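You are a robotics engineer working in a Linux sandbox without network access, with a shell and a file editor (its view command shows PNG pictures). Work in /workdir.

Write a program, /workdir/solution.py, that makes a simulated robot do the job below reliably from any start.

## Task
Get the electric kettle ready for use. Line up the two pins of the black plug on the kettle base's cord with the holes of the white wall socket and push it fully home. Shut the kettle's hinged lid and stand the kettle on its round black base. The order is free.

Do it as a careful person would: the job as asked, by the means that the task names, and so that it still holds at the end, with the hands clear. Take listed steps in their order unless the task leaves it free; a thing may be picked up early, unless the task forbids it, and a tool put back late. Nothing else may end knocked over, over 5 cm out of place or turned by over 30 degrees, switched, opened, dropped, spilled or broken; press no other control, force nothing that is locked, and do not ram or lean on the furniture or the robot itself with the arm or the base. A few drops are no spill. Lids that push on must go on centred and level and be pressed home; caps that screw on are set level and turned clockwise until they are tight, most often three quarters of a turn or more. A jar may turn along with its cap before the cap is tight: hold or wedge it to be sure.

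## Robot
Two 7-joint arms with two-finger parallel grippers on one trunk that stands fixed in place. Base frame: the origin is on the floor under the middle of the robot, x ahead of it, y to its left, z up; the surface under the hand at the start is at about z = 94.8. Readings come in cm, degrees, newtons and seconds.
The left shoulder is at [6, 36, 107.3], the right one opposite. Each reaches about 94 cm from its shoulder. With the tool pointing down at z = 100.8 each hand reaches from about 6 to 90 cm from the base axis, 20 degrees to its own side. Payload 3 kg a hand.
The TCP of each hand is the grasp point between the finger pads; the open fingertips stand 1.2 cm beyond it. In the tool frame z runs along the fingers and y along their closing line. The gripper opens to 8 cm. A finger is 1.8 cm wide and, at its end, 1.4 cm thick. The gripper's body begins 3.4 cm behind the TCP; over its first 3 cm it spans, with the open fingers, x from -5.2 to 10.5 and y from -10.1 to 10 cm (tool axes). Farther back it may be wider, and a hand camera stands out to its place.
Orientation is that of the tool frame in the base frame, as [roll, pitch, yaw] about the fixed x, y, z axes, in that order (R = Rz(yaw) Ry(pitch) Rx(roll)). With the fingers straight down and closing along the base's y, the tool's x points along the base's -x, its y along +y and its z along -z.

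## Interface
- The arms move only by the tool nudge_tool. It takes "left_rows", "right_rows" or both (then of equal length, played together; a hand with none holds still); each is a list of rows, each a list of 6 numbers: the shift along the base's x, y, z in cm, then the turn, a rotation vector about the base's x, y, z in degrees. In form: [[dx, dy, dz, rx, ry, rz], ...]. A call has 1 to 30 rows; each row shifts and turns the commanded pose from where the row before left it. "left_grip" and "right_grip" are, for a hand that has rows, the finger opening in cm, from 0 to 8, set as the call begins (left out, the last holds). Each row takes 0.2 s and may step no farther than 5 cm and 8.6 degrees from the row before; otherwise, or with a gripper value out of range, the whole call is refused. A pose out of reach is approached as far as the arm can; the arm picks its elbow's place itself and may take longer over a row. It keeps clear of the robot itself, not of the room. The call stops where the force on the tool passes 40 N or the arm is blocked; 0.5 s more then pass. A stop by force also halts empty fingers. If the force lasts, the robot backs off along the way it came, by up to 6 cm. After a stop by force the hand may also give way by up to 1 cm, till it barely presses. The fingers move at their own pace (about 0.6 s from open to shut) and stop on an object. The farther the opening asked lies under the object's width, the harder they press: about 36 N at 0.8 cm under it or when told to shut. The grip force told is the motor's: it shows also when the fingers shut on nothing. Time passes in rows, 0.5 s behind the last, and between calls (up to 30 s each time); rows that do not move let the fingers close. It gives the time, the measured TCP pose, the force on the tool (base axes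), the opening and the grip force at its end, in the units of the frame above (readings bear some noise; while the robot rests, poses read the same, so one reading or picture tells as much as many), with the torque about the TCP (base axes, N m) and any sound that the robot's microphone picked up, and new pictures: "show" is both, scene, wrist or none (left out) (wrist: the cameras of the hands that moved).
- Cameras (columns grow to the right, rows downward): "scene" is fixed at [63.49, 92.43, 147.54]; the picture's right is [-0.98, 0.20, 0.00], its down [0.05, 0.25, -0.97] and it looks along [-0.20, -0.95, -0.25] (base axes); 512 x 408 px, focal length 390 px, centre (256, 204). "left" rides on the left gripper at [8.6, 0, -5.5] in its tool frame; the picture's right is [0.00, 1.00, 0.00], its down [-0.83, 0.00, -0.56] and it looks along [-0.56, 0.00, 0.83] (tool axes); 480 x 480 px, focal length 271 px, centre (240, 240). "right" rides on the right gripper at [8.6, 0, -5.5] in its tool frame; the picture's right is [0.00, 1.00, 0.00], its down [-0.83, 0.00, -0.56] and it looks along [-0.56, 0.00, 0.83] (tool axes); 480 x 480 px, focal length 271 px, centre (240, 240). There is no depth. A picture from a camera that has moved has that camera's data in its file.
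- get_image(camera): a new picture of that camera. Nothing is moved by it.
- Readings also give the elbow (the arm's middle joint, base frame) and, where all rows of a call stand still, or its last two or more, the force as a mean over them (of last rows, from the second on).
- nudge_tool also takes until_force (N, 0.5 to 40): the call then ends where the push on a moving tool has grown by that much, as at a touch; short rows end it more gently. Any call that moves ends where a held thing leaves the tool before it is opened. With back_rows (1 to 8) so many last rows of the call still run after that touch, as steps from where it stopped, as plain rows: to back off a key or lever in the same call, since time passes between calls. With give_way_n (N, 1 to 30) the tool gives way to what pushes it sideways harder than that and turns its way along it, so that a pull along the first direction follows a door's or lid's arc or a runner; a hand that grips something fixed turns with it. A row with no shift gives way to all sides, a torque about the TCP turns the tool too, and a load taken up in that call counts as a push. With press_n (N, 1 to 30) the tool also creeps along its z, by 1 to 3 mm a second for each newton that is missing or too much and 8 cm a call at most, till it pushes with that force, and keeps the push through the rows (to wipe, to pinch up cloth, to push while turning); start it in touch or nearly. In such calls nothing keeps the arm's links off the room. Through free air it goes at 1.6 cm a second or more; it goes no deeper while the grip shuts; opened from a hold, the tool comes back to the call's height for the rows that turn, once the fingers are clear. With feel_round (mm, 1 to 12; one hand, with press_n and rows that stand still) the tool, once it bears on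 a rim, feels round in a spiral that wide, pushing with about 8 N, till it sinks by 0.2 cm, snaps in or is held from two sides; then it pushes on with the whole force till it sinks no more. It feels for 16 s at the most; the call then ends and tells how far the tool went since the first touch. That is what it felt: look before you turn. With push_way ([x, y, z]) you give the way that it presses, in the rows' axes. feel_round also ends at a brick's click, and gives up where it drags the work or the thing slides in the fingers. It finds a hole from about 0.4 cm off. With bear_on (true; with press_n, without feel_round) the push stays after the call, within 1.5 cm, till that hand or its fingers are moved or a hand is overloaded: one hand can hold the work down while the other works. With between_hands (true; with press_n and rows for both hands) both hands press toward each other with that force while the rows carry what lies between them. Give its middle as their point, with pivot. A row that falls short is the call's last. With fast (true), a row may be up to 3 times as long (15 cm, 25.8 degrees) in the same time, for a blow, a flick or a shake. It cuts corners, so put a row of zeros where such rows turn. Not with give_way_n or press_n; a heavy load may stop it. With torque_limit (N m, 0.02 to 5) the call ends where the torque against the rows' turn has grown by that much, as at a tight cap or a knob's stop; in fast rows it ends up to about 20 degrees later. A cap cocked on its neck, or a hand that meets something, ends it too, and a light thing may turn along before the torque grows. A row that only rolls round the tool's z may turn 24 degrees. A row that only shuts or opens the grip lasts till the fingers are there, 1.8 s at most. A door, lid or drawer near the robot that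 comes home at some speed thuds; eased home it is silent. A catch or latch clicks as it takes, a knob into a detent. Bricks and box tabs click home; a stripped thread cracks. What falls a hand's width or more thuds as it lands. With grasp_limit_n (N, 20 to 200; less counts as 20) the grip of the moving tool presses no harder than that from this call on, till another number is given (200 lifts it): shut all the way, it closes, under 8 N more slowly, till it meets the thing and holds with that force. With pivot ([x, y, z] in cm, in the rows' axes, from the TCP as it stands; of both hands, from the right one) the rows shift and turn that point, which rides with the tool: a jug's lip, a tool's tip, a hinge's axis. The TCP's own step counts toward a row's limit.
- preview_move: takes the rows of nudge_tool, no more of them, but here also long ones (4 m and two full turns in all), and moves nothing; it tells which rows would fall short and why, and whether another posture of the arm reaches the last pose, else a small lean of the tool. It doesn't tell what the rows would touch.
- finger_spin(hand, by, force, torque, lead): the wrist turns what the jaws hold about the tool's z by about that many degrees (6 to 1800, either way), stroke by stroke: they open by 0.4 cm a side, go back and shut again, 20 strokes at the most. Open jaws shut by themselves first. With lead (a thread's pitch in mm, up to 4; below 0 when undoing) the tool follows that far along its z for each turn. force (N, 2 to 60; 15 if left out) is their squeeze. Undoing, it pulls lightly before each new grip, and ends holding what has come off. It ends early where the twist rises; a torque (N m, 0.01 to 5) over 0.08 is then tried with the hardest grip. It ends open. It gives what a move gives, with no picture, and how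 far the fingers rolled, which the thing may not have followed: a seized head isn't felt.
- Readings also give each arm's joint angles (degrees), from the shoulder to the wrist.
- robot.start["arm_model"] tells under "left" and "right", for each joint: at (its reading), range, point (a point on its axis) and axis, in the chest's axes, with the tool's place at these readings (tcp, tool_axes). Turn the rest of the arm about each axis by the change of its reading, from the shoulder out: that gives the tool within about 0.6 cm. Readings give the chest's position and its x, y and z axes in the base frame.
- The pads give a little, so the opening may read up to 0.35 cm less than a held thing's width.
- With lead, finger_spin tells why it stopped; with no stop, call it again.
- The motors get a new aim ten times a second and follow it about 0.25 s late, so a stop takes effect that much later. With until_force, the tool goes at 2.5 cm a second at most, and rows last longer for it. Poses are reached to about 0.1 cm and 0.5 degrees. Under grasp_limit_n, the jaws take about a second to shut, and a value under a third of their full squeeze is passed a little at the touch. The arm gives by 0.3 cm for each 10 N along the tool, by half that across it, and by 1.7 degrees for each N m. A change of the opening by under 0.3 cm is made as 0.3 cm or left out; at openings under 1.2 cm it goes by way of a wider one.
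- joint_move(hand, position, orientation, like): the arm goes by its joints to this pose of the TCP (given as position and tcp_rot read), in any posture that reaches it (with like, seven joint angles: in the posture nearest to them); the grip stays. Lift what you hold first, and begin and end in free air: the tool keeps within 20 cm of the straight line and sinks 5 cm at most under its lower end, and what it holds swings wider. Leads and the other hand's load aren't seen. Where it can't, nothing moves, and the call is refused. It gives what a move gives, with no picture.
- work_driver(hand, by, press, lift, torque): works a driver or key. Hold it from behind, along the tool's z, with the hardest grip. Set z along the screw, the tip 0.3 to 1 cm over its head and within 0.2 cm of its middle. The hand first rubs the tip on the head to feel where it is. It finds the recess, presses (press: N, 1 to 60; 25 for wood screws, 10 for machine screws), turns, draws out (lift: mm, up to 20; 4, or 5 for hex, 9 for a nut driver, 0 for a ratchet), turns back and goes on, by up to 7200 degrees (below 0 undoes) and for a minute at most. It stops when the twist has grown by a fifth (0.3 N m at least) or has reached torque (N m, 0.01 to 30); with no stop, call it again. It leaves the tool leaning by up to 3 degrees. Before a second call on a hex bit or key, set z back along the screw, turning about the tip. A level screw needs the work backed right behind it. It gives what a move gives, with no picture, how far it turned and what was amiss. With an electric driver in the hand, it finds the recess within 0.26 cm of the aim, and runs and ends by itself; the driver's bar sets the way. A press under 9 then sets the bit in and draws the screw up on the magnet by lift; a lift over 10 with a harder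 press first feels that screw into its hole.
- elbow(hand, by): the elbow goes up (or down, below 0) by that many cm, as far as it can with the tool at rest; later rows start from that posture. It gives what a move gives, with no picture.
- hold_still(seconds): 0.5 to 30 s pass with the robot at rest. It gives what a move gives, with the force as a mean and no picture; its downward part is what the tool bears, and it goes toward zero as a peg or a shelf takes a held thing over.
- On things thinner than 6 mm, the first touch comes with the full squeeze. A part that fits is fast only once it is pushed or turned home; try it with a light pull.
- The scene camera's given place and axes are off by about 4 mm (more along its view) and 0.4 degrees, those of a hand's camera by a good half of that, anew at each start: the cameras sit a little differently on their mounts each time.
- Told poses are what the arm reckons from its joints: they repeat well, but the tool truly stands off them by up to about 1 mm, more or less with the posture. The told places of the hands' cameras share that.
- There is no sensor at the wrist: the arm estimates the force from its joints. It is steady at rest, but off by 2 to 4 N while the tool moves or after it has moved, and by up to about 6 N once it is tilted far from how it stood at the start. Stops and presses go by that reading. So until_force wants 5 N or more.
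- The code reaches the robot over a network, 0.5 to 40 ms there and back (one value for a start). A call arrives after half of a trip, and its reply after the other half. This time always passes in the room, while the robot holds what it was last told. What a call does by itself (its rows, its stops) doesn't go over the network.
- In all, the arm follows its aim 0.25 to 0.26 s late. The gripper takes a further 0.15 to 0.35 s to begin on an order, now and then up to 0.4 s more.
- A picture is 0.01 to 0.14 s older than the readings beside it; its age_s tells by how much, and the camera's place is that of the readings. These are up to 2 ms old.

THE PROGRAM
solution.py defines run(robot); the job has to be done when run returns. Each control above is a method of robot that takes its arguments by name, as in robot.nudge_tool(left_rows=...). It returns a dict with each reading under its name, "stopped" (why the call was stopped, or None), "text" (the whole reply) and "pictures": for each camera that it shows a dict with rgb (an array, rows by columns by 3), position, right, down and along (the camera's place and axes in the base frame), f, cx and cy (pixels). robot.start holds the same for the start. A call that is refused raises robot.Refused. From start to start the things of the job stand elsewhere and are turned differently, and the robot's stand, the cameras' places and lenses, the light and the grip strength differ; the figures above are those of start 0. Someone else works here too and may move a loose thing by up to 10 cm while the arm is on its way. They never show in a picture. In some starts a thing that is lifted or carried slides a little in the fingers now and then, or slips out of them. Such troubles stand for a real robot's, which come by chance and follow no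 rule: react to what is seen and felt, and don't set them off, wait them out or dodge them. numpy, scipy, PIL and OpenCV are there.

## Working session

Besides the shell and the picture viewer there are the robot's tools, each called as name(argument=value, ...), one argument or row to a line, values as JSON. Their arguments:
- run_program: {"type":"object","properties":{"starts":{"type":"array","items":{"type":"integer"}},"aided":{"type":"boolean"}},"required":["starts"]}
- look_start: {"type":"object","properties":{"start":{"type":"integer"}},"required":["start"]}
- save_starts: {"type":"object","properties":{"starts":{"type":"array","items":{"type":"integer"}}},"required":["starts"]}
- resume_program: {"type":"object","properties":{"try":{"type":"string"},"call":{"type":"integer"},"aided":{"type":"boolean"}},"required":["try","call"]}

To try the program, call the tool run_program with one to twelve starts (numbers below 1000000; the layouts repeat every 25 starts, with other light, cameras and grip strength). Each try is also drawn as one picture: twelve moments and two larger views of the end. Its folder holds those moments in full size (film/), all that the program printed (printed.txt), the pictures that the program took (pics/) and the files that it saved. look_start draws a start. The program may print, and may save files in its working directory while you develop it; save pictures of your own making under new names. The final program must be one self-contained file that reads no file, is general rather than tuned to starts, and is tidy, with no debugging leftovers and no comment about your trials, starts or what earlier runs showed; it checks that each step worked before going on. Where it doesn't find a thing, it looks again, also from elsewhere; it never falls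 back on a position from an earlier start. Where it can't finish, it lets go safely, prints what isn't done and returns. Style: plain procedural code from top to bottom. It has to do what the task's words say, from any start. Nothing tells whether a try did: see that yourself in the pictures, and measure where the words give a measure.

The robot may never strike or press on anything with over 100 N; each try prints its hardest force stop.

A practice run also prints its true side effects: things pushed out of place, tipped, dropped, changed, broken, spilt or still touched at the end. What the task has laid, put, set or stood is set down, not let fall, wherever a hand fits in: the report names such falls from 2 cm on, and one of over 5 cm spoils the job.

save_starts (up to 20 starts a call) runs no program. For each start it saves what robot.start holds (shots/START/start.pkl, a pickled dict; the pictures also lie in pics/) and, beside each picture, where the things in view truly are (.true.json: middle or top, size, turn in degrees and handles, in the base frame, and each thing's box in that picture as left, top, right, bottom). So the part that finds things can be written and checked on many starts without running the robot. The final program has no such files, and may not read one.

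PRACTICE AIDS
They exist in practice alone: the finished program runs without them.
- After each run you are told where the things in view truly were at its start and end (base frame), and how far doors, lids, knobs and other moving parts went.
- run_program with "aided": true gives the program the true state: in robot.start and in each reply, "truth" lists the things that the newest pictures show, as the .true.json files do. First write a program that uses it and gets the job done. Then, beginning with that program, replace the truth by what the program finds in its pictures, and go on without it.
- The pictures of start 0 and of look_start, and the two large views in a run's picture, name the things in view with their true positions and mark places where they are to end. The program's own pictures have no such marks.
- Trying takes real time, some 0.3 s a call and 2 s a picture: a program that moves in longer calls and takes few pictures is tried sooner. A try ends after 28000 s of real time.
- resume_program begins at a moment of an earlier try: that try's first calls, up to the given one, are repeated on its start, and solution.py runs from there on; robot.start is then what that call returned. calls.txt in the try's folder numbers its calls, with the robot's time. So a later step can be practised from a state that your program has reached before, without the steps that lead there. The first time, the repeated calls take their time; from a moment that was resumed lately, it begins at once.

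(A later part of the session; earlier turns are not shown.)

View /workdir/runs/057_start1024/film.png

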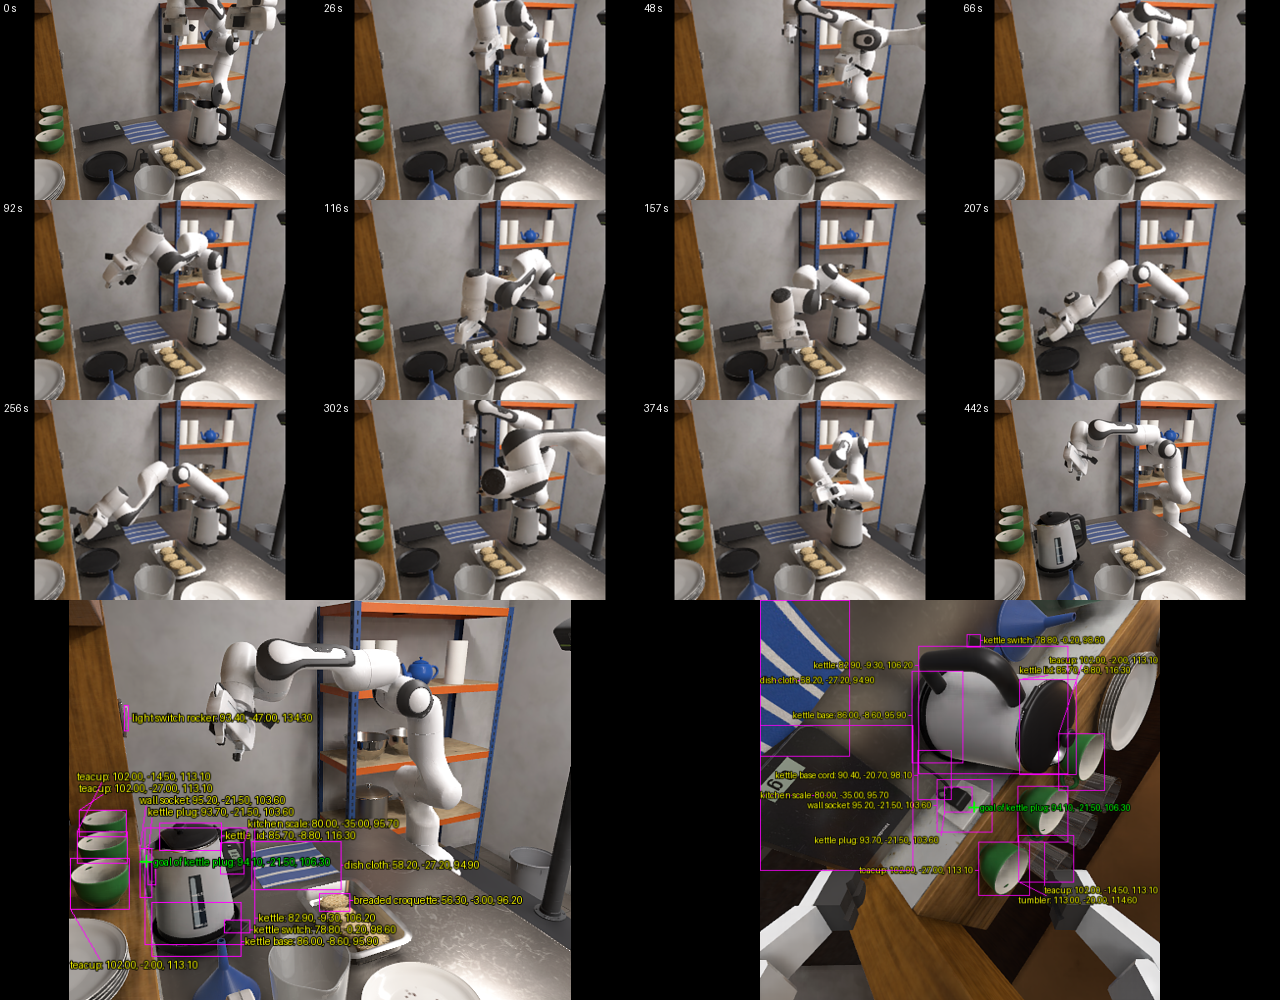

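```bash
cd /workdir && sed -n 420,880p solution.py
```

```text
        for side in (1, -1):
            finger = np.array([(x * width, side * (half + y), z) for x in (1, -1) for width, y, z in
                               ((0.95, 0, 1.3), (0.95, 1.5, 1.3), (0.95, 0, -1.2), (1.6, 1.0, -4), (1.6, 3.2, -4))])
            corners = project(dict(view, at=CAMERA_PLACE, axes=CAMERA_AXES), finger)
            cv2.fillConvexPoly(light, cv2.convexHull(corners.astype(np.int32)), np.nan)
    if camera in HANDS:
        light[int(picture["cy"] + 0.79 * picture["f"]):] = np.nan
    return dict(view, light=light)


def snap(robot, hand):
    """A picture from the hand's camera, once the arm has come to rest."""
    return prepare(rest(robot, hand, show="wrist")["pictures"][hand], hand, KNOWN["held"] is not None)


def look(robot, hand, target, distance, directions, count=9):
    """Pictures of the target from the first directions (azimuth, elevation) that the hand can reach."""
    views = []
    for azimuth, elevation in directions:
        back = heading(azimuth, elevation)
        rolls = spin(back, np.arange(0, 360, 30)) @ frame(-back, heading(azimuth + 90)) @ CAMERA_AXES.T
        poses = [(target + distance * back - R @ CAMERA_PLACE, R) for R in rolls]
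        posture, cost = cheapest([(hand, [pose], 0) for pose in poses if pose[0][2] > COUNTER + 9])[2:]
        if len(views) < count and cost < 70 and clearance(hand, posture)[0] > 3:
            travel(robot, hand, posture)
            views.append(snap(robot, hand))
    return views


# ---------------------------------------------------------------- shapes and their outlines
# A shape is an array of short pieces of rounded edges. Each has a place, a direction, the normals of the
# two faces that meet there (zero for a free tube), a radius, and a shade: 1 if it is darker than what lies
# behind it, -1 if lighter, 0 if it may be either.

def pieces(place, along, radius, shade=1, faces=(0 * X, 0 * X)):
    vectors = np.hstack(np.broadcast_arrays(place, along, *faces))
    return np.column_stack([vectors, np.broadcast_to(radius, len(vectors)), np.full(len(vectors), shade)])


def tube(start, end, radius, count, shade=1):
    place, along = np.linspace(start, end, count), unit(np.subtract(end, start))
    return np.vstack([pieces(place, side * along, radius, shade) for side in (1, -1)])


def rim(centre, axis, radius, count, shade=1, rounding=0.0):
    """The edge of a round face that looks along the axis."""
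    out = spin(axis, np.arange(count) * 360 / count) @ unit(np.cross(axis, Y))
    place = centre + (radius - rounding) * out - rounding * axis
    return pieces(place, np.cross(axis, out), rounding, shade, (out, axis))


def puck(radius, low, high, count):
    return np.vstack([rim(high * Z, Z, radius, count), rim(low * Z, -Z, radius, count)])


def box(half, rounding, count, shade=1):
    half, edges = np.diag(half - rounding), []
    for i in range(3):
        for a in (half[i - 1], -half[i - 1]):
            for b in (half[i - 2], -half[i - 2]):
                k = np.concatenate([[-1, -1], np.linspace(-1, 1, count), [1, 1]])[:, None]
                out = unit(unit(a) + np.outer([-1.7, -0.6] + [0] * count + [0.6, 1.7], unit(half[i])))
                edges.append(pieces(a + b + k * half[i], np.cross(out, unit(b)), rounding, shade, (out, unit(b))))
    return np.vstack(edges)


def outline(view, shape, p, R):
    """Points of the outline in this view, the ways across it from dark to light, and which are part of it."""
    place = np.asarray(p)[..., None, :] + shape[:, :3] @ R.T
    across = np.cross(shape[:, 3:6] @ R.T, place - view["at"])
    nearness = np.minimum(0.7, shape[:, 12:13] / norm(across, axis=-1, keepdims=True))
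    across, radius = unit(across), shape[:, 12:13] / np.sqrt(1 - nearness ** 2)
    first, second = (np.sum(across * (shape[:, i:i + 3] @ R.T), -1) for i in (6, 9))
    across *= np.where(first + second < 0, -1, 1)[..., None]
    return place + radius * across, np.where(shape[:, 13:] < 0, -across, across), first * second >= 0


def match(views, shape, p, R, slack):
    """How well the pictures show the outline, from 0 to 1, for one place or many."""
    total, count = 0.0, 1e-9
    for view in views:
        point, across, shown = outline(view, shape, p, R)
        dark, light = (sample(view, point + k * across) for k in (-slack, slack))
        contrast = np.tanh(3 * np.log((light + 8) / (dark + 8)))
        contrast = np.where(shape[:, 13], contrast, np.abs(contrast))
        share = shown / (shown.sum(-1, keepdims=True) + 1e-9)
        total += np.nansum(share * np.maximum(contrast, -0.3), -1)
        count += np.sum(share * np.where(np.isnan(contrast), 0.4, 1), -1)
    return total / count


def fit(views, shape, pose, reaches, give, loose=0.1):
    """Draw the outline to the edges within ever smaller reaches (pixels); gives the pose and the mended views.

    give tells how far the pose may well shift and turn, loose how far a camera may sit off its told place.
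    """
    p, R = pose
    cameras = sorted({view["camera"] for view in views})
    give = np.concatenate([give[:3], np.radians(give[3:])] + [[0.7 if c == "scene" else loose] * 3 for c in cameras])
    moved = np.zeros(len(give))
    for far in reaches:
        steps, half = np.linspace(-far, far, 21), max(0.8, far / 12)
        rows, gaps, weights = [], [], []
        for view in views:
            own = slice(6 + 3 * cameras.index(view["camera"]), 9 + 3 * cameras.index(view["camera"]))
            view = dict(view, at=view["at"] + view["axes"] @ moved[own])
            point, across, shown = outline(view, shape, p, R)
            point, across = point[shown], across[shown]
            pixel = norm(point - view["at"], axis=1, keepdims=True) / view["f"]
            dark, light = (sample(view, point + (steps + k)[:, None, None] * pixel * across) for k in (-half, half))
            edge = np.nan_to_num((light - dark) / np.sqrt(light + dark + 16))
            edge = np.where(shape[shown, 13], np.maximum(edge, 0), np.abs(edge))
            liking = (np.sqrt(edge) * np.exp(-(steps / far) ** 2)[:, None]).argmax(0)
            near = edge ** 3 * (np.abs(steps[:, None] - steps[liking]) <= 1.9 * half) + 1e-9
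            row = np.zeros((len(point), len(give)))
            row[:, :3], row[:, 3:6], row[:, own] = across, np.cross(point - p, across), -across @ view["axes"]
            rows.append(row / pixel)
            gaps.append(steps @ near / near.sum(0))
            weights.append(np.tanh(2 * edge[liking, np.arange(len(point))]) ** 2)
        rows, gaps, weights = (np.concatenate(part) for part in (rows, gaps, weights))
        step = np.zeros(len(give))
        for _ in range(4):
            trust = weights / (0.3 + (0.25 * far) ** 2 + (gaps - rows @ step) ** 2)
            pull = rows.T * trust
            step = np.linalg.solve(pull @ rows + np.diag(give ** -2), pull @ gaps - moved / give ** 2)
        moved += step
        p, R = p + step[:3], Rot.from_rotvec(step[3:6]).as_matrix() @ R
    seen = [dict(view, at=view["at"] + view["axes"] @ moved[6:].reshape(-1, 3)[cameras.index(view["camera"])])
            for view in views]
    return (p, R), seen


def best_places(views, shape, centre, span, step, count, R=np.eye(3)):
    """The places on a level grid round the centre where a shape matches best."""
    x, y = np.meshgrid(np.arange(-span[0], span[0], step), np.arange(-span[1], span[1], step))
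    grid = centre + np.stack([x, y, 0 * x], -1)
    score = match(views, shape, grid, R, 0.8 * step)
    peaks = score == ndimage.maximum_filter(score, 5)
    return grid[peaks][np.argsort(-score[peaks])[:count]]


# The kettle's frame: origin under the middle of its foot, x toward the handle.
KETTLE_BODY = np.vstack([rim(19.6 * Z, -Z, 5.85, 28), rim(19.6 * Z, Z, 5.85, 14), rim(1.2 * Z, -Z, 7.62, 28, -1),
                         tube(3 * Z, 17 * Z, np.linspace(7.44, 6.1, 7), 7, 0)])
KETTLE_HANDLE = np.vstack([tube([7.5, 0, 17.9], [10.3, 0, 17.9], 1.15, 4), tube([12.3, 0, 15], [12.7, 0, 7], 1.05, 7),
                           tube([10.3, 0, 4.3], [8.6, 0, 3.7], 1.1, 2)])
KETTLE = np.vstack([KETTLE_BODY, KETTLE_HANDLE])
HANDLE_BEND = pieces(np.array([10.3, 0, 17.7]), spin(heading(180, 18), np.linspace(-60, 60, 14)) @ Y, 1.17)
KETTLE_CLOSE = np.vstack([tube([12.29, 0, 14.5], [12.71, 0, 7.5], 1.06, 14), rim(1.5 * Z, -Z, 7.69, 60, -1),
                          tube(2 * Z, 17 * Z, np.linspace(7.67, 6.19, 14), 14, 0)])
OPEN_LID = np.vstack([rim(np.array([5.3, 0, 25.9]), side * heading(0, 8), 5.85, 24) for side in (1, -1)])
HANDLE_WIDTH = 2.4
LEVER_AZIMUTH = -62
BRACED = np.array([8.05, 0, 17.05]), frame(-X - Z, X - Z)  # the tool on the handle, for carrying
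PINCHED = np.array([9.0, 0, 18.0]), frame(-Z, X)           # the tool on the handle, for turning

# The base's origin is where the kettle stands on it; the socket's is between its holes.
BASE = np.vstack([puck(8.92, -1.7, 0.5, 48)] + [rim(-0.1 * Z, side * Z, 7.9, 36, 0) for side in (1, -1)])
HOLES = np.vstack([rim(y * Y, side * X, 0.28, 10) for y in (-0.95, 0.95) for side in (1, -1)])

# The plug's frame: origin in the middle of its body, the pins toward -z, the cord toward -y.
PLUG_LUMP = puck(2.0, -1.1, 1.1, 16)
PLUG_HALF = np.array([1.76, 1.96, 1.15])
PLUG_WIDTH = 2 * PLUG_HALF[0]
PLUG_BODY = box(PLUG_HALF, 0.48, 6)
PLUG_EDGES = box(PLUG_HALF, 0.48, 9, 0)
PLUG_STUB = tube([0, -2.3, 0.1], [0, -3.2, 0.1], 0.55, 5)
PLUG_PINS, PIN_ENDS, PAST_PINS = (np.vstack([tube([x, 0, -a], [x, 0, -b], 0.22, count, 0) for x in (-0.95, 0.95)])
                                  for a, b, count in ((1.5, 2.9, 9), (2.6, 2.9, 4), (3.3, 3.6, 4)))
PIN_TIPS = np.vstack([rim(np.array([x, 0, -3.1]), -Z, 0.22, 10, 0, 0.22) for x in (-0.95, 0.95)])
PLUG = np.vstack([PLUG_BODY, PLUG_STUB])
SEATED = frame(-X, -Y)  # the plug's axes in the socket


# ---------------------------------------------------------------- finding things

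def first_of(found):
    return max(found, key=lambda entry: entry[0])


def measure_mount(view, hand):
    """How far the hand's camera sits off its told place, by where the dark pads meet the white fingers."""
    half = reading(hand, "grip_width") / 2
    seams = []
    for side in (1, -1):
        corner = np.array([0.88, side * (half + 0.92), -0.445])
        seams += [pieces(corner + np.linspace(0.2 * way, 1.5 * way, 10), sense * side * way, 0)
                  for way, sense in ((Z, -1), (-X, 1))]
    seams = np.vstack(seams)
    seen = fit([view], seams, tool_pose(hand), (20, 14, 9, 6, 4, 2), [0.001] * 6, 0.3)[1]
    if match(seen, seams, *tool_pose(hand), 0.08) > 0.5:
        MOUNTS[hand] = (seen[0]["at"] - view["at"]) @ view["axes"]


def kettle_in(views, centre, span, heights=(0, 1.7, 3.5)):
    """How well the kettle matches at its likeliest pose near the centre, that pose, and the mended views."""
    starts = [p for up in heights
              for p in best_places(views, KETTLE_BODY, np.append(centre[:2], COUNTER + up), span, 1.0, 4)]
    found, turns = [], spin(Z, np.arange(0, 360, 4))
    for p in starts:
        (p, upright), seen = fit(views, KETTLE_BODY, (p, np.eye(3)), (10, 6, 3), [3, 3, 0.5, 2, 2, 0.01])
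        R = upright @ turns[np.argmax([match(seen, KETTLE_HANDLE, p, upright @ R, 0.6) for R in turns])]
        pose, seen = fit(views, KETTLE, (p, R), (4, 3, 2, 2), [3, 3, 0.3, 1, 1, 20])
        found.append((match(seen, KETTLE, *pose, 0.35), pose, seen))
    return first_of(found)


def base_in(views, centre, span):
    """How well the base matches at its likeliest place, on the counter or on something flat, and that place."""
    starts = [p for up in (1.7, 3.5)
              for p in best_places(views, BASE, np.append(centre[:2], COUNTER + up), span, 0.7, 4)]
    found = []
    for _ in range(2):
        for p in starts:
            pose, seen = fit(views, BASE, (p, np.eye(3)), (6, 4, 3, 2), [3, 3, 1, 1, 1, 0.01])
            found.append((match(seen, BASE, *pose, 0.3), pose[0]))
        starts = first_of(found)[1] + 0.6 * (np.argwhere(np.ones((3, 3, 3))) - 1)
    return first_of(found)


def socket_in(views):
    """The likeliest place of two small dark holes side by side in a bright face."""
    grid = np.moveaxis(np.mgrid[82:108:0.4, -55:15:0.19, COUNTER + 3:COUNTER + 20:0.25], 0, -1)
    ring = cv2.circle(np.zeros((11, 11), np.uint8), (5, 5), 5, 1)
    score = 0
    for view in views:
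        light = np.nan_to_num(view["light"]) + 1
        low, high = cv2.erode(light, ring), cv2.dilate(light, ring)
        spots = cv2.dilate(np.clip(2 * low - high - light, 0, 50), np.ones((4, 4)))
        spot = np.nan_to_num(sample(dict(view, light=spots), grid))
        score = score + np.sqrt(np.minimum(spot[:, 10:], spot[:, :-10]))
    p = grid[np.unravel_index(score.argmax(), score.shape)] + 0.95 * Y
    pose, seen = fit(views, HOLES, (p, np.eye(3)), (4, 3, 2), [1, 1, 1, 0.01, 0.01, 0.01])
    return match(seen, HOLES, *pose, 0.25), pose[0]


def unhidden(view, part, p, R):
    """The pieces of a part of the plug that its body does not hide."""
    rays = part[:, :3] + np.linspace(0.3, 5, 16)[:, None, None] * unit((view["at"] - p) @ R - part[:, :3])
    return part[~np.all(np.abs(rays) < PLUG_HALF, -1).any(0)]


def resting_height(R):
    """How high the middle of the plug's body is over the surface that it rests on."""
    return max(np.abs(R[2]) @ PLUG_HALF, 3.1 * R[2, 2] + 0.95 * abs(R[2, 0]))


def plug_likeness(views, p, R):
    """How well the body, the cord's stub and the pins show, and how well the plug could rest like that."""
    score = match(views, PLUG_EDGES, p, R, 0.1) + 0.1 * R[2, 2]
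    for view in views:
        for part, chance in ((PLUG_STUB, 0.2), (PLUG_PINS, 0.35)):
            shown = unhidden(view, part, p, R)
            score += (match([view], shown, p, R, 0.13) - chance) * len(shown) / len(part) / len(views) / 2
    afloat = p[2] - resting_height(R) - COUNTER
    return score - np.clip(abs(afloat) / 2 - 0.05, 0, 0.2) - max(0, -afloat - 0.5)


def plug_in_views(views, centre, span):
    """Fit the plug's body from many first guesses; then see on which faces its cord and its pins are."""
    bodies = []
    for yaw in range(0, 180, 20):
        for R in spin(Z, yaw) @ np.concatenate([spin(X, [0, 25, -25, 50, -50]), spin(Y, [30, -30, 60, -60])]):
            for shape, up, count in ((PLUG_BODY, 2.8, 2), (PLUG_EDGES, 4, 1)):
                for p in best_places(views, shape, np.append(centre[:2], COUNTER + up), span, 0.5, count, R):
                    pose, seen = fit(views, shape, (p, R), (7, 5, 4, 3, 2), [2, 2, 2, 30, 30, 30])
                    bodies.append((match(seen, PLUG_BODY, *pose, 0.15) + match(seen, PLUG_EDGES, *pose, 0.1), pose))
    found = []
    while bodies and len(found) < 40:
        p, R = first_of(bodies)[1]
        bodies = [(score, pose) for score, pose in bodies
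                  if abs(pose[1][:, 2] @ R[:, 2]) < 0.93 or norm(pose[0] - p) > 1]
        for turned in R @ np.concatenate([spin(Z, np.arange(0, 360, 90)) @ spin(X, flip) for flip in (0, 180)]):
            pose, seen = fit(views, PLUG, (p, turned), (4, 3, 2), [1, 1, 1, 10, 10, 10])
            found.append((plug_likeness(seen, *pose), pose))
    return first_of(found)


def spot_kettle(views):
    """Search the whole counter within reach for the kettle."""
    KNOWN["kettle"] = kettle_in(views, (55, 0), (40, 50), heights=[0])[1]


def note_kettle(pose, views):
    """Keep the kettle's pose, squared up with the counter if it stands there, and whether its lid is open."""
    p, R = pose
    if abs(p[2] - COUNTER) < 0.6 and tilt_of(R) < 2:
        p, R = np.append((p + 12 * R[:, 2])[:2], COUNTER), spin(Z, azimuth_of(R[:, 0]))
    KNOWN["kettle"], KNOWN["lid open"] = (p, R), match(views, OPEN_LID, *pose, 0.4) > 0.3


def find_kettle(robot):
    """Look at the kettle from several sides."""
    for turn in (0, 20, -20):
        at, views = KNOWN["kettle"][0], []
        hands = (KNOWN["hand"], other_hand(KNOWN["hand"])) if at[0] < 55 else ("right",)
        for hand in hands:
            side = np.sign(ARMS[hand]["point"][0][1])
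            directions = [(side * azimuth + turn, 50) for azimuth in (95, 30, 150, 120, 180, 215)]
            views += look(robot, hand, at + 14 * Z, 38, directions, 4 // len(hands))
        if len(views) > 1:
            score, pose, seen = kettle_in(views, at, (18, 18))
            if score > 0.45 and min(match([view], KETTLE, *pose, 0.35) for view in seen) > 0.25:
                return note_kettle(pose, seen)
        views = views[-1:] + look(robot, "right", np.array([50, -5, COUNTER + 10]), 50, [(200, 75), (260, 65)])
        spot_kettle(views + [prepare(rest(robot, "right", show="scene")["pictures"]["scene"], "scene")])
    raise Trouble("the kettle is not to be seen")


def survey(robot):
    """Search the back of the counter for the socket and the base."""
    for y in (-16, -34, 2):
        middle = np.array([82, y, COUNTER + 3])
        views = look(robot, "right", middle, 40, [(160, 42), (185, 55), (215, 42), (190, 82)])
        if len(views) > 1:
            (holes, socket), (disc, base) = socket_in(views), base_in(views, middle, (22, 32))
            if holes > 0.5 and disc > 0.42:
                KNOWN["socket"], KNOWN["base"] = socket, base
                return
    raise Trouble("the socket and the base are not to be seen")


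def find_base(robot):
    for distance in (27, 38, 45):
        views = look(robot, "right", KNOWN["base"], distance, [(165, 45), (225, 50), (195, 75), (140, 55)], 3)
        if len(views) > 1:
            score, base = base_in(views, KNOWN["base"], (distance - 14, distance - 14))
            if score > 0.42:
                KNOWN["base"] = base
                return
    raise Trouble("the base is not to be seen")


def spot_plug(views, tried):
    """Places of black lumps within the cord's reach of the base, the likeliest first."""
    places = best_places(views, PLUG_LUMP, np.append(KNOWN["base"][:2], COUNTER + 2.7), (32, 32), 0.6, 80)
    core = places[:, None] + 0.9 * np.vstack([np.eye(3), -np.eye(3)])
    shade = np.array([sample(view, core).mean(1) / np.nanpercentile(view["light"], 5) for view in views])
    black = (np.sum(shade < 2.2, 0) > 1) & (np.sum(shade > 2.2, 0) < len(views) / 5)
    away = norm(places - KNOWN["base"], axis=1)
    return [p for p in places[black & (away > 9) & (away < 32)] if all(norm(p - place) > 4 for place in tried)]


def find_plug(robot):
    """Look closely at one likely place after another."""
    rest(robot, "right", 1, grip=8)
    middle = np.array([KNOWN["socket"][0] - 20, KNOWN["socket"][1], COUNTER + 2])
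    views = look(robot, "right", middle, 36, [(130, 55), (185, 50), (240, 55), (190, 85)])
    tried, found = [], [(0, None)]
    while views and len(tried) < 5 and first_of(found)[0] < 0.67:
        places = spot_plug(views, tried)
        if not places:
            break
        directions = [(190, 88), (130, 50), (185, 42), (245, 50), (160, 65), (215, 65)]
        close = look(robot, "right", places[0], 19, directions, 4)
        if len(close) > 1:
            found.append(plug_in_views(close, places[0], (4.5, 4.5)))
        tried.append(places[0])
        views += close
    if first_of(found)[0] < 0.58:
        raise Trouble("the plug is not to be seen")
    return first_of(found)[1]


def plug_gap(robot, distance=20, directions=((180, 35), (215, 25), (150, 25), (200, 45), (165, 45), (195, 20))):
    """How far the plug stands out of the socket; infinite if it is not in it."""
    home = KNOWN["socket"] - 1.25 * X
    views = look(robot, "right", home, distance, directions, 3)
    if len(views) < 2:
        raise Trouble("the socket is not to be seen")
    pose, seen = fit(views, PLUG, (home - 0.4 * X, SEATED), (14, 10, 6, 4, 3, 2), [1, 0.3, 0.3, 3, 3, 3])
    if match(seen, PLUG, *pose, 0.15) < 0.5 or norm((pose[0] - home)[1:]) > 0.8:
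        return np.inf
    return home[0] - pose[0][0]


def refit(view, shape, pose, slack):
    """A thing's pose from one close view, given about where it is, and how well it matches."""
    pixels = view["f"] / norm(pose[0] + pose[1] @ shape[:, :3].mean(0) - view["at"])
    reaches = np.geomspace(5 * slack * pixels, 2, 7)
    pose = fit([view], shape, pose, reaches, [0.3, 0.3, 0.3, 4, 4, 4], 0.001)[0]
    return match([view], shape, *pose, slack), pose


def confirm(thing, place, seen):
    """Have a thing sought anew if it is not well seen at its place, unless that place has been doubted before."""
    if not seen and all(norm(place - doubted) > 0.6 for doubted in KNOWN["doubted"]):
        KNOWN["doubted"].append(place)
        raise Trouble("the %s is not where it was expected" % thing)


def check_kettle(robot, hand):
    score, (p, R) = refit(snap(robot, hand), KETTLE, KNOWN["kettle"], 0.3)
    confirm("kettle", on_kettle(8, 15), score > 0.3 and norm(p + 15 * R[:, 2] - on_kettle(0, 15)) < 1.6)


def check_plug(robot, hand, plug):
    score, (p, _) = refit(snap(robot, hand), PLUG_EDGES, plug, 0.1)
    confirm("plug", plug[0], score > 0.35 and norm(p - plug[0]) < 0.9)


def held_plug_in(views, plug, R):
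    """The plug between the pads of a tool with the axes R, where it may have slid, pitched or turned flat."""
    found = []
    flat = spin(plug[1][:, 1], angle_about(plug[1][:, 1], plug[1][:, 0], R[:, 1])) @ plug[1]
    askew = reading(views[0]["camera"], "grip_width") > PLUG_WIDTH + 0.2
    give = [0.5, 0.3, 0.5, 2, 6, 5] if askew else [0.5, 0.2, 0.5, 0.3, 6, 0.3]
    for off in np.random.default_rng(0).normal(size=(300, 5)) * np.linspace(0.2, 2.4, 300)[:, None]:
        rolled = plug[1] @ spin(Y, 6 * off[4]) if askew else flat
        guess = plug[0] + R @ (off[:3] * [0.25, 0.06, 0.25]), spin(R[:, 1], 9 * off[3]) @ rolled
        parts = [PLUG_EDGES, unhidden(views[0], PLUG_PINS, *guess), unhidden(views[0], PIN_TIPS, *guess)]
        pose = fit(views, np.vstack(parts), guess, (8, 6, 4, 3, 2, 2), give, 0.001)[0]
        scores = [match(views, part, *pose, 0.035) for part in parts + [PIN_ENDS, PAST_PINS]]
        odd = (norm(pose[0] - plug[0]) / 6) ** 2 + (norm(turn_between(rolled, pose[1])) / 120) ** 2
        found.append((np.dot(scores, [0.5, 0.25, 0.1, 0.25, -0.25]) - odd, pose))
    return first_of(found)


def plug_before_socket(robot, hand, held, socket):
    """The plug's pose in the tool's frame, seen against two backgrounds, and the socket's place if its holes show."""
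    view, tool = snap(robot, hand), tool_pose(hand)
    glide(robot, hand, tool[0] + [-0.9, 0.3, 0], step=0.5)
    views = [view, dict(view, light=snap(robot, hand)["light"])]
    holes = fit([view], HOLES, (socket, np.eye(3)), (14, 10, 6, 4, 2, 2), [0.3, 1, 1, 0.01, 0.01, 0.01], 0.001)[0]
    score, plug = held_plug_in(views, compose(tool, held), tool[1])
    if score < 0.25:
        raise Trouble("the plug is not to be made out between the fingers")
    confirm("plug", KNOWN["socket"], score > 0.42)
    return compose(invert(tool), plug), holes[0] if match([view], HOLES, *holes, 0.15) > 0.75 else socket


def kettle_grasp(robot, hand):
    """The tool's pose in the frame of the held kettle, which may have slid and swung since it was grasped."""
    view, (p, R) = snap(robot, hand), tool_pose(hand)
    shape, bend = (part - np.pad(BRACED[0], (0, 11)) for part in (KETTLE_CLOSE, HANDLE_BEND))
    hangs = (0, 0, 0.1), (-4, 0, 0.1), (-4, 0, 0.5), (-12, 0, 0.5), (-2, 1.4, 0.3), (0, 2.2, 0.3)
    found = []
    for roll in (0, -10, 10, -20, 20):
        for pitch, sunk, slide in hangs:
            guess = p - sunk * Z, R @ BRACED[1].T @ spin(X, roll) @ spin(Y, pitch)
            pose = fit([view], shape, guess, (30, 20, 14, 10, 7, 5, 3, 3), [slide] * 3 + [5] * 3, 0.001)[0]
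            found.append((match([view], shape, *pose, 0.1) - min(0.12, 0.2 * norm(pose[0] - p)), pose))
    slid = first_of([(score + match([view], bend, *pose, 0.4) / 4, norm(pose[0] - p)) for score, pose in found])[1]
    score, pose = first_of(found)
    kettle = shifted(pose, -pose[1] @ BRACED[0])
    if score < 0.42 or slid > 1.3 or reading(hand, "grip_width") < HANDLE_WIDTH - 0.12:
        raise Trouble("the kettle is slipping")
    return compose(invert(kettle), (p, R))


# ---------------------------------------------------------------- the lid

def on_kettle(out, up):
    """The point that lies so far from the kettle's axis toward its handle, and so far over its foot."""
    return KNOWN["kettle"][0] + KNOWN["kettle"][1] @ [out, 0, up]


def come_to_kettle(robot, options, opening):
    """Bring a hand to the first pose of the best option, and make sure that the kettle is still there."""
    hand, poses, posture, _ = cheapest(options, at_kettle=True)
    if hand is None:
```

```bash
cd /workdir && sed -n 880,1364p solution.py
```

```text
    if hand is None:
        raise Trouble("the kettle is out of reach")
    travel(robot, hand, posture)
    check_kettle(robot, hand)
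    rest(robot, hand, 1, grip=opening)
    return hand, poses


def touch_lid(robot, spots, force):
    """Lead the shut fingertips, pointing down, through spots (out, up) on the kettle."""
    yaw = azimuth_of(KNOWN["kettle"][1][:, 0])
    options = [(hand, [(on_kettle(*spot), frame(-Z, heading(yaw + roll))) for spot in spots], abs(roll) / 30)
               for roll in (0, 90, -90) for hand in HANDS]
    hand, poses = come_to_kettle(robot, options, 0)
    for pose in poses[1:]:
        if glide(robot, hand, *pose, step=0.5, until_force=force):
            break
    p = tool_pose(hand)[0]
    glide(robot, hand, np.append(p[:2], poses[0][0][2]))
    rest(robot, hand, 1, grip=8)


def shut_lid(robot):
    """Tip the lid over; unless its catch is heard, press on its knob."""
    KNOWN["sounds"] = ""
    find_kettle(robot)
    if KNOWN["lid open"]:
        touch_lid(robot, [(11, 37), (11, 30.5), (6.5, 30.5), (0, 29.5)], 12)
        find_kettle(robot)
    if KNOWN["lid open"]:
        raise Trouble("the lid is still open")
    if "click" not in KNOWN["sounds"]:
        touch_lid(robot, [(-1.3, 34), (-1.3, 26), (-1.3, 23)], 10)


# ---------------------------------------------------------------- the plug

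def plug_grasp(lean, back=0.0):
    """The tool's pose in the plug's frame: pads on its sides, the hand leaning away from the cord."""
    return (0.3 + 0.012 * lean + back) * Z, spin(X, -lean) @ frame(-Z, Y)


def over(grasp):
    return shifted(grasp, [-0.8, 0, 3.2])


def way_to_socket(plug, turn, pitch):
    """Poses of the plug from the counter to just before the socket."""
    socket = KNOWN["socket"]
    start, middle = plug[0] + [-0.7, 0, 2.5], socket + [-15, 2, -1.5]
    slant = turn_between(spin(Z, -90 - turn), plug[1])
    poses = []
    for k in np.linspace(0, 1, max(4, int(abs(turn) / 20), int(norm(middle - start) / 4)) + 2):
        R = spin(Y, -pitch * k) @ spin(Z, turn * k) @ spin(slant, 1 - k) @ spin(Z, -90 - turn)
        poses.append((start + k * (middle - start), R))
    return poses + between(poses[-1], (socket - 5 * X, SEATED), turn=9)


def plugging_options(plug, deeper=0.0):
    """Ways to take the plug by its sides and bring it to the socket. One that leans over is pinched askew."""
    yaw, _, roll = Rot.from_matrix(plug[1]).as_euler("ZXY", degrees=True)
    short, skew, options = wrap(-90 - yaw), np.clip(roll, -24, 24) - roll, []
    taken = plug[0], plug[1] @ spin(Y, skew)
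    for lean in (10, 12, 9, 11, 8, 16, 19, 22, 30, 5, 2):
        flatter = compose((KNOWN["socket"] - 4 * X, SEATED), plug_grasp(lean - 7))
        cost = abs(lean - 12) + (0 if len(postures(ARMS["right"], *flatter)) else 15)
        for turn in (short, short + 360):
            if -80 < turn < 300 and abs(roll) < 68:
                way = [taken] + way_to_socket(taken, turn, 25 + lean)
                way += between(way[-1], (KNOWN["socket"] - 5 * X, SEATED @ spin(Y, skew)), turn=9) if skew else []
                way.append(shifted(way[-1], (2.7 if skew else 4.2) * X))
                poses = [compose(pose, plug_grasp(lean, abs(skew) / 130 - deeper)) for pose in way]
                options.append(("right", [over(poses[0])] + poses, cost))
    return options


def propping_options(plug):
    """Ways to the socket for a plug that lies cord upward: it is propped on its pins while the hand turns on it.

    The first seven poses lead to the propped plug. The next three turn the hand, which slides deeper on the plug.
    """
    (p, R), options = plug, []
    yaw, pitch, roll = Rot.from_matrix(R).as_euler("ZXY", degrees=True)
    for tilt in (21, 15) if pitch < -15 and abs(roll) < 24 else ():
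        place = p + 4 * unit(ARMS["right"]["point"][0] - p)
        propped = np.append(place[:2], COUNTER + 4), spin(Z, yaw) @ spin(X, tilt)
        rising = [((1 - k) * (p + 2 * Z) + k * propped[0], spin(turn_between(R, propped[1]), k) @ R)
                  for k in np.linspace(0, 1, 5)]
        start = [compose(pose, plug_grasp(22 + pitch, 0.3)) for pose in [plug] + rising]
        start = [over(start[0])] + start + [compose(propped, plug_grasp(lean)) for lean in (-10, 3)]
        options += [(hand, start + poses[1:], cost + 3 * (21 - tilt))
                    for hand, poses, cost in plugging_options(propped, deeper=0.9)]
    return options


def shifting_options(plug, hemmed_in):
    """Ways to pinch the plug as it lies and to set it down, pins downward, where it is easier to grasp."""
    p, R = plug
    by_ends = int(abs(R[2, 0]) + (0.3 if hemmed_in else -0.2) > abs(R[2, 1]))
    axis, nearer = unit(R[:, by_ends] * [1, 1, 0]), unit(ARMS["right"]["point"][0] - p)
    turn = np.clip(angle_about(axis, R[:, 2], Z), -80, 80)
    if hemmed_in:
        to_lane = (KNOWN["socket"] + [-20, 2, 0] - p) * [1, 1, 0]
        twist, shift = 0, to_lane * min(1, 10 / norm(to_lane)) - 4 * R[:, 2]
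    else:
        twist, shift = np.clip(angle_about(Z, R[:, 2] + 0.2 * R[:, 1], nearer), -50, 50), 5 * nearer
    away = (p + shift - KNOWN["base"])[:2]
    place = np.append(KNOWN["base"][:2] + max(14, norm(away)) * unit(away), COUNTER + 3.6)
    way = through([plug, shifted(plug, 2 * Z), (place, spin(Z, twist) @ spin(axis, turn) @ R)])
    options = []
    for lean in (0, 15, -15, 30, -30, 50, -50):
        for side in (1, -1):
            tool = spin(axis, lean - turn / 2) @ frame(-Z, side * np.cross(axis, Z))
            grasp = p - (1.9 if by_ends else 0.5) * tool[:, 2], tool
            held = compose(invert(plug), grasp)
            options.append(("right", [over(grasp)] + [compose(pose, held) for pose in way], abs(lean)))
    return options


def pick_plug(robot, plug, poses, posture):
    """Pinch the plug; gives False if something beside it keeps the fingers off."""
    hand = "right"
    across = np.abs(poses[1][1][:, 1] @ plug[1])
    width = 2 * across @ (PLUG_HALF - 0.15) + 0.3
    travel(robot, hand, posture)
    check_plug(robot, hand, plug)
    for room in (0.9, 0.3):
        rest(robot, hand, 1, grip=width + room)
        if reach(robot, hand, shifted(poses[1], 1.2 * (Z - poses[1][1][:, 2]))) and reach(robot, hand, poses[1]):
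            take(robot, hand, "plug", [width, 2 * PLUG_HALF[np.argmax(across)]])
            return True
        glide(robot, hand, *poses[0])
    return False


def turn_on_plug(robot, hand, R):
    """Press the pins on the counter, so that the plug stays as it is while the loosened tool turns to the axes R."""
    set_down(robot, hand)
    try:
        rest(robot, hand, 8, press_n=20, push_way=[0, 0, -1], grasp_limit_n=20)
        row = np.append(0 * X, turn_between(tool_pose(hand)[1], R) / 20)
        nudge(robot, hand, [row] * 20, press_n=20, push_way=[0, 0, -1])
    finally:
        rest(robot, hand, 3, grasp_limit_n=200)


def grasp_plug(robot):
    """Get the plug between the fingers, moving it aside first if need be; gives the tool's poses to the socket."""
    for _ in range(3):
        plug = find_plug(robot)
        _, poses, posture, _ = cheapest(plugging_options(plug))
        if poses and pick_plug(robot, plug, poses, posture):
            return poses[2:]
        if not poses:
            _, poses, posture, _ = cheapest(propping_options(plug))
            if poses and pick_plug(robot, plug, poses, posture):
                follow(robot, "right", poses[2:], count=5)
                turn_on_plug(robot, "right", poses[9][1])
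                return poses[10:]
        _, poses, posture, _ = cheapest(shifting_options(plug, hemmed_in=bool(poses)))
        if not poses:
            break
        if pick_plug(robot, plug, poses, posture):
            follow(robot, "right", poses[2:])
            back_off(robot)
    raise Trouble("the plug cannot be grasped as it lies")


def push_home(robot, hand):
    """Push toward the wall in small steps, till the plug snaps in or the push is firm."""
    for _ in range(25):
        push = -reading(hand, "force")[0]
        if "snap" in KNOWN["sounds"] or push > 34:
            break
        nudge(robot, hand, [[0.12, 0, 0, 0, 0, 0]] * (2 if push < 24 else 1) + [[0] * 6] * 2)
    nudge(robot, hand, [[-0.25, 0, 0, 0, 0, 0]] * 2)


def rock_plug(robot, hand, pitches):
    """Ease off a jammed plug and tip it about the mouths of the holes; their walls straighten it in the fingers."""
    rows = [[-0.2, 0, 0, 0, 0, 0]] * 2 + [[0, 0, 0, 0, pitch / 4, 0] for pitch in np.repeat(pitches, 4)]
    nudge(robot, hand, rows + [[0] * 6] * 2, pivot=(KNOWN["socket"] - tool_pose(hand)[0]).tolist())


def square_up(robot, hand, centre, skew):
    """While the holes hold the pins, turn the loosened fingers round the plug till they lie flat on its sides."""
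    p, R = tool_pose(hand)
    for opening, shares in ((reading(hand, "grip_width") - 0.15, (0.2, 0.4, 0.6)), (3.65, (0.7, 0.85, 1))):
        rest(robot, hand, 1, grip=opening)
        turns = [(centre + 0.7 * k * X, spin(Z, -k * skew)) for k in shares]
        follow(robot, hand, [compose(turn, (p - centre, R)) for turn in turns])
    take(robot, hand, "plug", [PLUG_WIDTH])


def line_up(robot, hand, held, askew):
    """Bring the pins before the holes by sight, as level as the arm can; gives the plug's pose in the tool's frame."""
    socket = KNOWN["socket"]
    for gap in (1.5, 0.5):
        held, socket = plug_before_socket(robot, hand, held, socket)
        tips = shifted(held, held[1] @ [0, -0.1, -3.1])
        for pitch in range(0, 16, 2):
            ready = compose((socket - gap * X, spin(Y, pitch) @ SEATED), invert(tips))
            way = between(tool_pose(hand), ready, turn=3) + [shifted(ready, (gap + 1.9 - askew) * X)]
            if plan(hand, way, True)[1]:
                break
        follow(robot, hand, way, count=len(way) - 2)
        glide(robot, hand, *ready, step=0.5)
    return held


def level_plug(robot, hand, height):
    """With the pins' tips in the holes, lower the hand to this height, so that the plug turns between the pads."""
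    aim = tool_pose(hand)[0][2]
    while tool_pose(hand)[0][2] > height and aim > height - 1.5 and reading(hand, "force")[2] < 22:
        nudge(robot, hand, [[0, 0, -0.2, 0, 0, 0]] + [[0] * 6] * 2)
        aim -= 0.2
    nudge(robot, hand, [[0, 0, 0.6 * (tool_pose(hand)[0][2] - aim), 0, 0, 0]])


def enter_holes(robot, hand, held, spiral):
    """Move the pins forward, feeling round for the holes if they bear on the face; gives whether they went in."""
    start, R = tool_pose(hand)
    droop = 3.3 * (R @ held[1])[2, 2]
    glide(robot, hand, start + 1.5 * X, step=0.15, until_force=9)
    if droop > 0.15:
        level_plug(robot, hand, start[2] - droop + 0.1)
        glide(robot, hand, np.append(start[0] + 1.5, tool_pose(hand)[0][1:]), step=0.15, until_force=14)
    felt = ""
    if tool_pose(hand)[0][0] - start[0] < 1.1:
        felt = rest(robot, hand, 5, press_n=15, feel_round=spiral, push_way=X.tolist())["stopped"]
    return "it sank" in str(felt) or tool_pose(hand)[0][0] - start[0] > 1.0


def insert_plug(robot, held):
    """Put the pins into the holes and push the plug home."""
    hand = "right"
    for spiral in (4, 8):
        askew = reading(hand, "grip_width") > PLUG_WIDTH + 0.2
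        held = line_up(robot, hand, held, askew)
        if enter_holes(robot, hand, held, spiral):
            break
        glide(robot, hand, tool_pose(hand)[0] - 2 * X, step=0.5)
    else:
        raise Trouble("the pins did not go into the holes")
    if askew:
        square_up(robot, hand, compose(tool_pose(hand), held)[0], azimuth_of(tool_pose(hand)[1][:, 1]) + 90)
    push_home(robot, hand)
    for pitches in ([-4], [8, -4], [8, -4]):
        if "snap" not in KNOWN["sounds"]:
            rock_plug(robot, hand, pitches)
            push_home(robot, hand)


def press_plug(robot):
    """Press on the back of the plug in the socket with the shut fingertips."""
    hand = "right"
    options = [(hand, [(KNOWN["socket"] - out * X, SEATED @ plug_grasp(lean)[1]) for out in (10, 6, 3)], lean)
               for lean in (8, 12, 16, 22)]
    _, poses, posture, _ = cheapest(options)
    if poses is None:
        raise Trouble("the socket is out of reach")
    travel(robot, hand, posture)
    rest(robot, hand, 1, grip=0)
    glide(robot, hand, *poses[1], step=0.5, until_force=10)
    push_home(robot, hand)
    glide(robot, hand, *poses[0])
    rest(robot, hand, 1, grip=8)


def fetch_plug(robot):
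    """Take the plug from the counter to the socket; if it does not go in, take it back."""
    hand = "right"
    poses = grasp_plug(robot)
    follow(robot, hand, poses[:-1])
    try:
        insert_plug(robot, compose(invert(poses[-2]), (KNOWN["socket"] - 5 * X, SEATED)))
    except Trouble:
        if KNOWN["held"]:
            glide(robot, hand, tool_pose(hand)[0] - 2 * X, step=0.5)
            follow(robot, hand, between(tool_pose(hand), poses[-3], turn=3) + poses[-4:0:-1])
        raise
    release(robot, hand, 8)
    glide(robot, hand, tool_pose(hand)[0] - 6 * X + Z)


def plug_in(robot):
    KNOWN["sounds"] = ""
    if KNOWN["socket"] is None:
        survey(robot)
        fetch_plug(robot)
    elif plug_gap(robot) > 2:
        fetch_plug(robot)
    if "snap" not in KNOWN["sounds"] and plug_gap(robot) < 2:
        press_plug(robot)
    if plug_gap(robot) > (0.8 if "snap" in KNOWN["sounds"] else 0.4):
        raise Trouble("the plug is not home")


# ---------------------------------------------------------------- the kettle

def standing(x, y, z, yaw):
    return np.array([x, y, z]), spin(Z, yaw)


def braced_option(stations):
    poses = [compose(pose, BRACED) for pose in through(stations)]
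    return "right", [shifted(poses[0], 2 * Z - 8 * poses[0][1][:, 2])] + poses, 0


def carrying_options():
    """Ways to carry the kettle low down to the base: along the counter's front, in, and across short of the cord."""
    kettle, base, (wall, lane, _) = KNOWN["kettle"], KNOWN["base"], KNOWN["socket"]
    (x, y, z), yaw = kettle[0], azimuth_of(kettle[1][:, 0])
    low, high, corner = COUNTER + 2.4, base[2] + 2.3, min(wall - 20, base[0] - 4)
    start, options = [kettle], []
    if abs(wrap(yaw + LEVER_AZIMUTH)) < 75 and x > 31:
        # Drawn out before it is lifted, the switch lever cannot catch under anything.
        x = max(30, x - 4)
        start.append(standing(x, y, z + 0.8, yaw))
    for lane_yaw in (-70, -100):
        stations = [standing(x, y, z + 2.4, yaw)]
        if x < corner - 20 and abs(y - lane) > 3:
            stations.append(standing(x if abs(y - lane) < 12 else 34, lane, low, lane_yaw))
        for back, height, turned in ((20, low, -120), (15, high, -130), (0, high, -160)):
            if x < corner - back - 2:
                stations.append(standing(corner - back, lane, height, turned))
            elif height == high:
                stations[0] = standing(x, y, max(high, z + 2), yaw)
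        stations += [standing(corner + 2, 0.85 * base[1] + 0.15 * lane, high, -170),
                     standing(base[0], base[1], high, -170), standing(*base, -170)]
        options.append(braced_option(start + stations))
    return options


def clearing_options():
    """Ways to take the kettle from the base back to the open counter."""
    kettle, base = KNOWN["kettle"], KNOWN["base"]
    lifted = standing(*kettle[0][:2], max(base[2], kettle[0][2]) + 2.3, azimuth_of(kettle[1][:, 0]))
    places = [standing(base[0] - 25, KNOWN["socket"][1], lifted[0][2], yaw) for yaw in (-130, -160, -100, 170)]
    return [braced_option([kettle, lifted, place, shifted(place, -3 * Z)]) for place in places]


def take_kettle(robot, options):
    hand, poses = come_to_kettle(robot, options, 6)
    if not reach(robot, hand, poses[1]):
        raise Trouble("something is in the fingers' way")
    take(robot, hand, "kettle", [HANDLE_WIDTH])
    return hand, poses


def turn_kettle(robot):
    """Slide the kettle round on the counter till its handle faces the right arm."""
    kettle = KNOWN["kettle"]
    (x, y, z), yaw = kettle[0], azimuth_of(kettle[1][:, 0])
    options = []
    for end in (-75, 285):
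        stations = [standing(np.clip(x, 29, 33), np.clip(y, -5, 12), z + 0.2, a) for a in np.linspace(yaw, end, 4)]
        poses = [compose(pose, PINCHED) for pose in through([kettle] + stations)]
        options += [(hand, [shifted(poses[0], 10 * Z)] + poses, 0) for hand in HANDS]
    hand, poses = take_kettle(robot, options)
    try:
        follow(robot, hand, poses[2:], at_kettle=True)
        glide(robot, hand, tool_pose(hand)[0] - 0.2 * Z)
    finally:
        KNOWN["kettle"] = compose(tool_pose(hand), invert(PINCHED))
    release(robot, hand, 8)
    glide(robot, hand, tool_pose(hand)[0] + 10 * Z)


def lead_kettle(robot, hand, way):
    """Lead the held kettle along the way, upright by sight; where it catches, go back and pass higher up."""
    done, catches, grasp = 0, 0, kettle_grasp(robot, hand)
    while done < len(way):
        before, load, width = tool_pose(hand), reading(hand, "force"), reading(hand, "grip_width")
        follow(robot, hand, [compose(pose, grasp) for pose in way[done:done + 8]], at_kettle=True, count=1)
        caught = done and norm(np.maximum(reading(hand, "force") - load, [-np.inf, -np.inf, 0])) > 5.2
        if caught or catches or done % 2 or abs(reading(hand, "grip_width") - width) > 0.05:
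            grasp = kettle_grasp(robot, hand)
        if caught:
            glide(robot, hand, *before, step=0.5)
            if catches > 1:
                raise Trouble("something is in the kettle's way")
            way, catches, grasp = [shifted(pose, 1.5 * Z) for pose in way], catches + 1, kettle_grasp(robot, hand)
            glide(robot, hand, *compose(way[done - 1], grasp), step=0.5)
        else:
            done += 1


def carry_kettle(robot, options):
    """Carry the kettle by its handle and set it down; if it does not get there, take it back."""
    hand, poses = take_kettle(robot, options)
    way = [compose(pose, invert(BRACED)) for pose in poses[2:-1]]
    try:
        glide(robot, hand, *poses[2], step=0.5)
        lead_kettle(robot, hand, way)
        glide(robot, hand, *compose(shifted(way[-1], -0.8 * Z), kettle_grasp(robot, hand)), step=0.5)
        set_down(robot, hand)
    except Trouble:
        if KNOWN["held"]:
            nearest = np.argmin([norm(p - tool_pose(hand)[0]) for p, _ in poses[2:-1]])
            lead_kettle(robot, hand, way[max(nearest - 1, 0)::-1])
        raise
    finally:
        KNOWN["kettle"] = compose(tool_pose(hand), invert(BRACED))
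    release(robot, hand, 8)
    p, R = tool_pose(hand)
    glide(robot, hand, p - 9 * R[:, 2])


def kettle_seated(robot):
    views = look(robot, "right", KNOWN["base"] + 8 * Z, 34, [(165, 30), (200, 55), (235, 32), (150, 50), (215, 40)], 3)
    if len(views) < 2:
        raise Trouble("the kettle is not to be seen")
    score, pose, seen = kettle_in(views, KNOWN["base"], (12, 12))
    if score > 0.4:
        note_kettle(pose, seen)
    return score > 0.4 and norm(pose[0] - KNOWN["base"]) < 0.9 and tilt_of(pose[1]) < 1.8


def stand_kettle(robot):
    if KNOWN["base"] is None:
        raise Trouble("the base has not been found")
    if norm(KNOWN["kettle"][0] - KNOWN["base"]) < 21:
        if kettle_seated(robot):
            return
        find_kettle(robot)
        carry_kettle(robot, clearing_options())
    find_base(robot)
    find_kettle(robot)
    if cheapest(carrying_options(), at_kettle=True)[0] is None:
        turn_kettle(robot)
        find_kettle(robot)
    carry_kettle(robot, carrying_options())
    if not kettle_seated(robot):
        raise Trouble("the kettle does not sit on its base")


# ---------------------------------------------------------------- the job

def keep_lid_shut(robot):
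    if KNOWN["lid open"]:
        shut_lid(robot)


def stand_back(robot):
    """Take the hand well clear, on the side away from the kettle, and see that the plug is still in."""
    if KNOWN["socket"] is None:
        raise Trouble("the socket has not been found")
    side = np.sign(KNOWN["base"][1] - KNOWN["socket"][1])
    directions = [(180 + side * off, up) for off, up in ((35, 35), (20, 30), (10, 45), (25, 50), (5, 55))]
    if plug_gap(robot, 42, directions) > 1:
        raise Trouble("the plug is not to be seen in the socket")


def attempt(robot, step, tries):
    """Do a step, starting over after any trouble; gives the last trouble if it never worked."""
    for _ in range(tries):
        try:
            step(robot)
            return None
        except (Trouble, robot.Refused) as trouble:
            reason = str(trouble)
        with contextlib.suppress(robot.Refused):
            back_off(robot)
    return reason


def run(robot):
    warnings.filterwarnings("ignore", "Gimbal lock")
    KNOWN.update({"reading": robot.start, "sounds": "", "hand": HANDS[0], "held": None, "doubted": [],
                  "socket": None, "base": None, "lid open": True})
    MOUNTS.clear()
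    for hand in HANDS:
        ARMS[hand] = build_arm(robot.start, hand)
        measure_mount(prepare(robot.start["pictures"][hand], hand, True), hand)
    spot_kettle([prepare(picture, camera) for camera, picture in robot.start["pictures"].items()])
    for step, aim in ((put_hands_aside, "making room"),
                      (shut_lid, "shutting the lid"),
                      (plug_in, "plugging in"),
                      (stand_kettle, "standing the kettle on its base"),
                      (keep_lid_shut, "keeping the lid shut"),
                      (stand_back, "keeping the plug in")):
        reason = attempt(robot, step, 8)
        if reason:
            print("Not done: %s (%s)." % (aim, reason))
```

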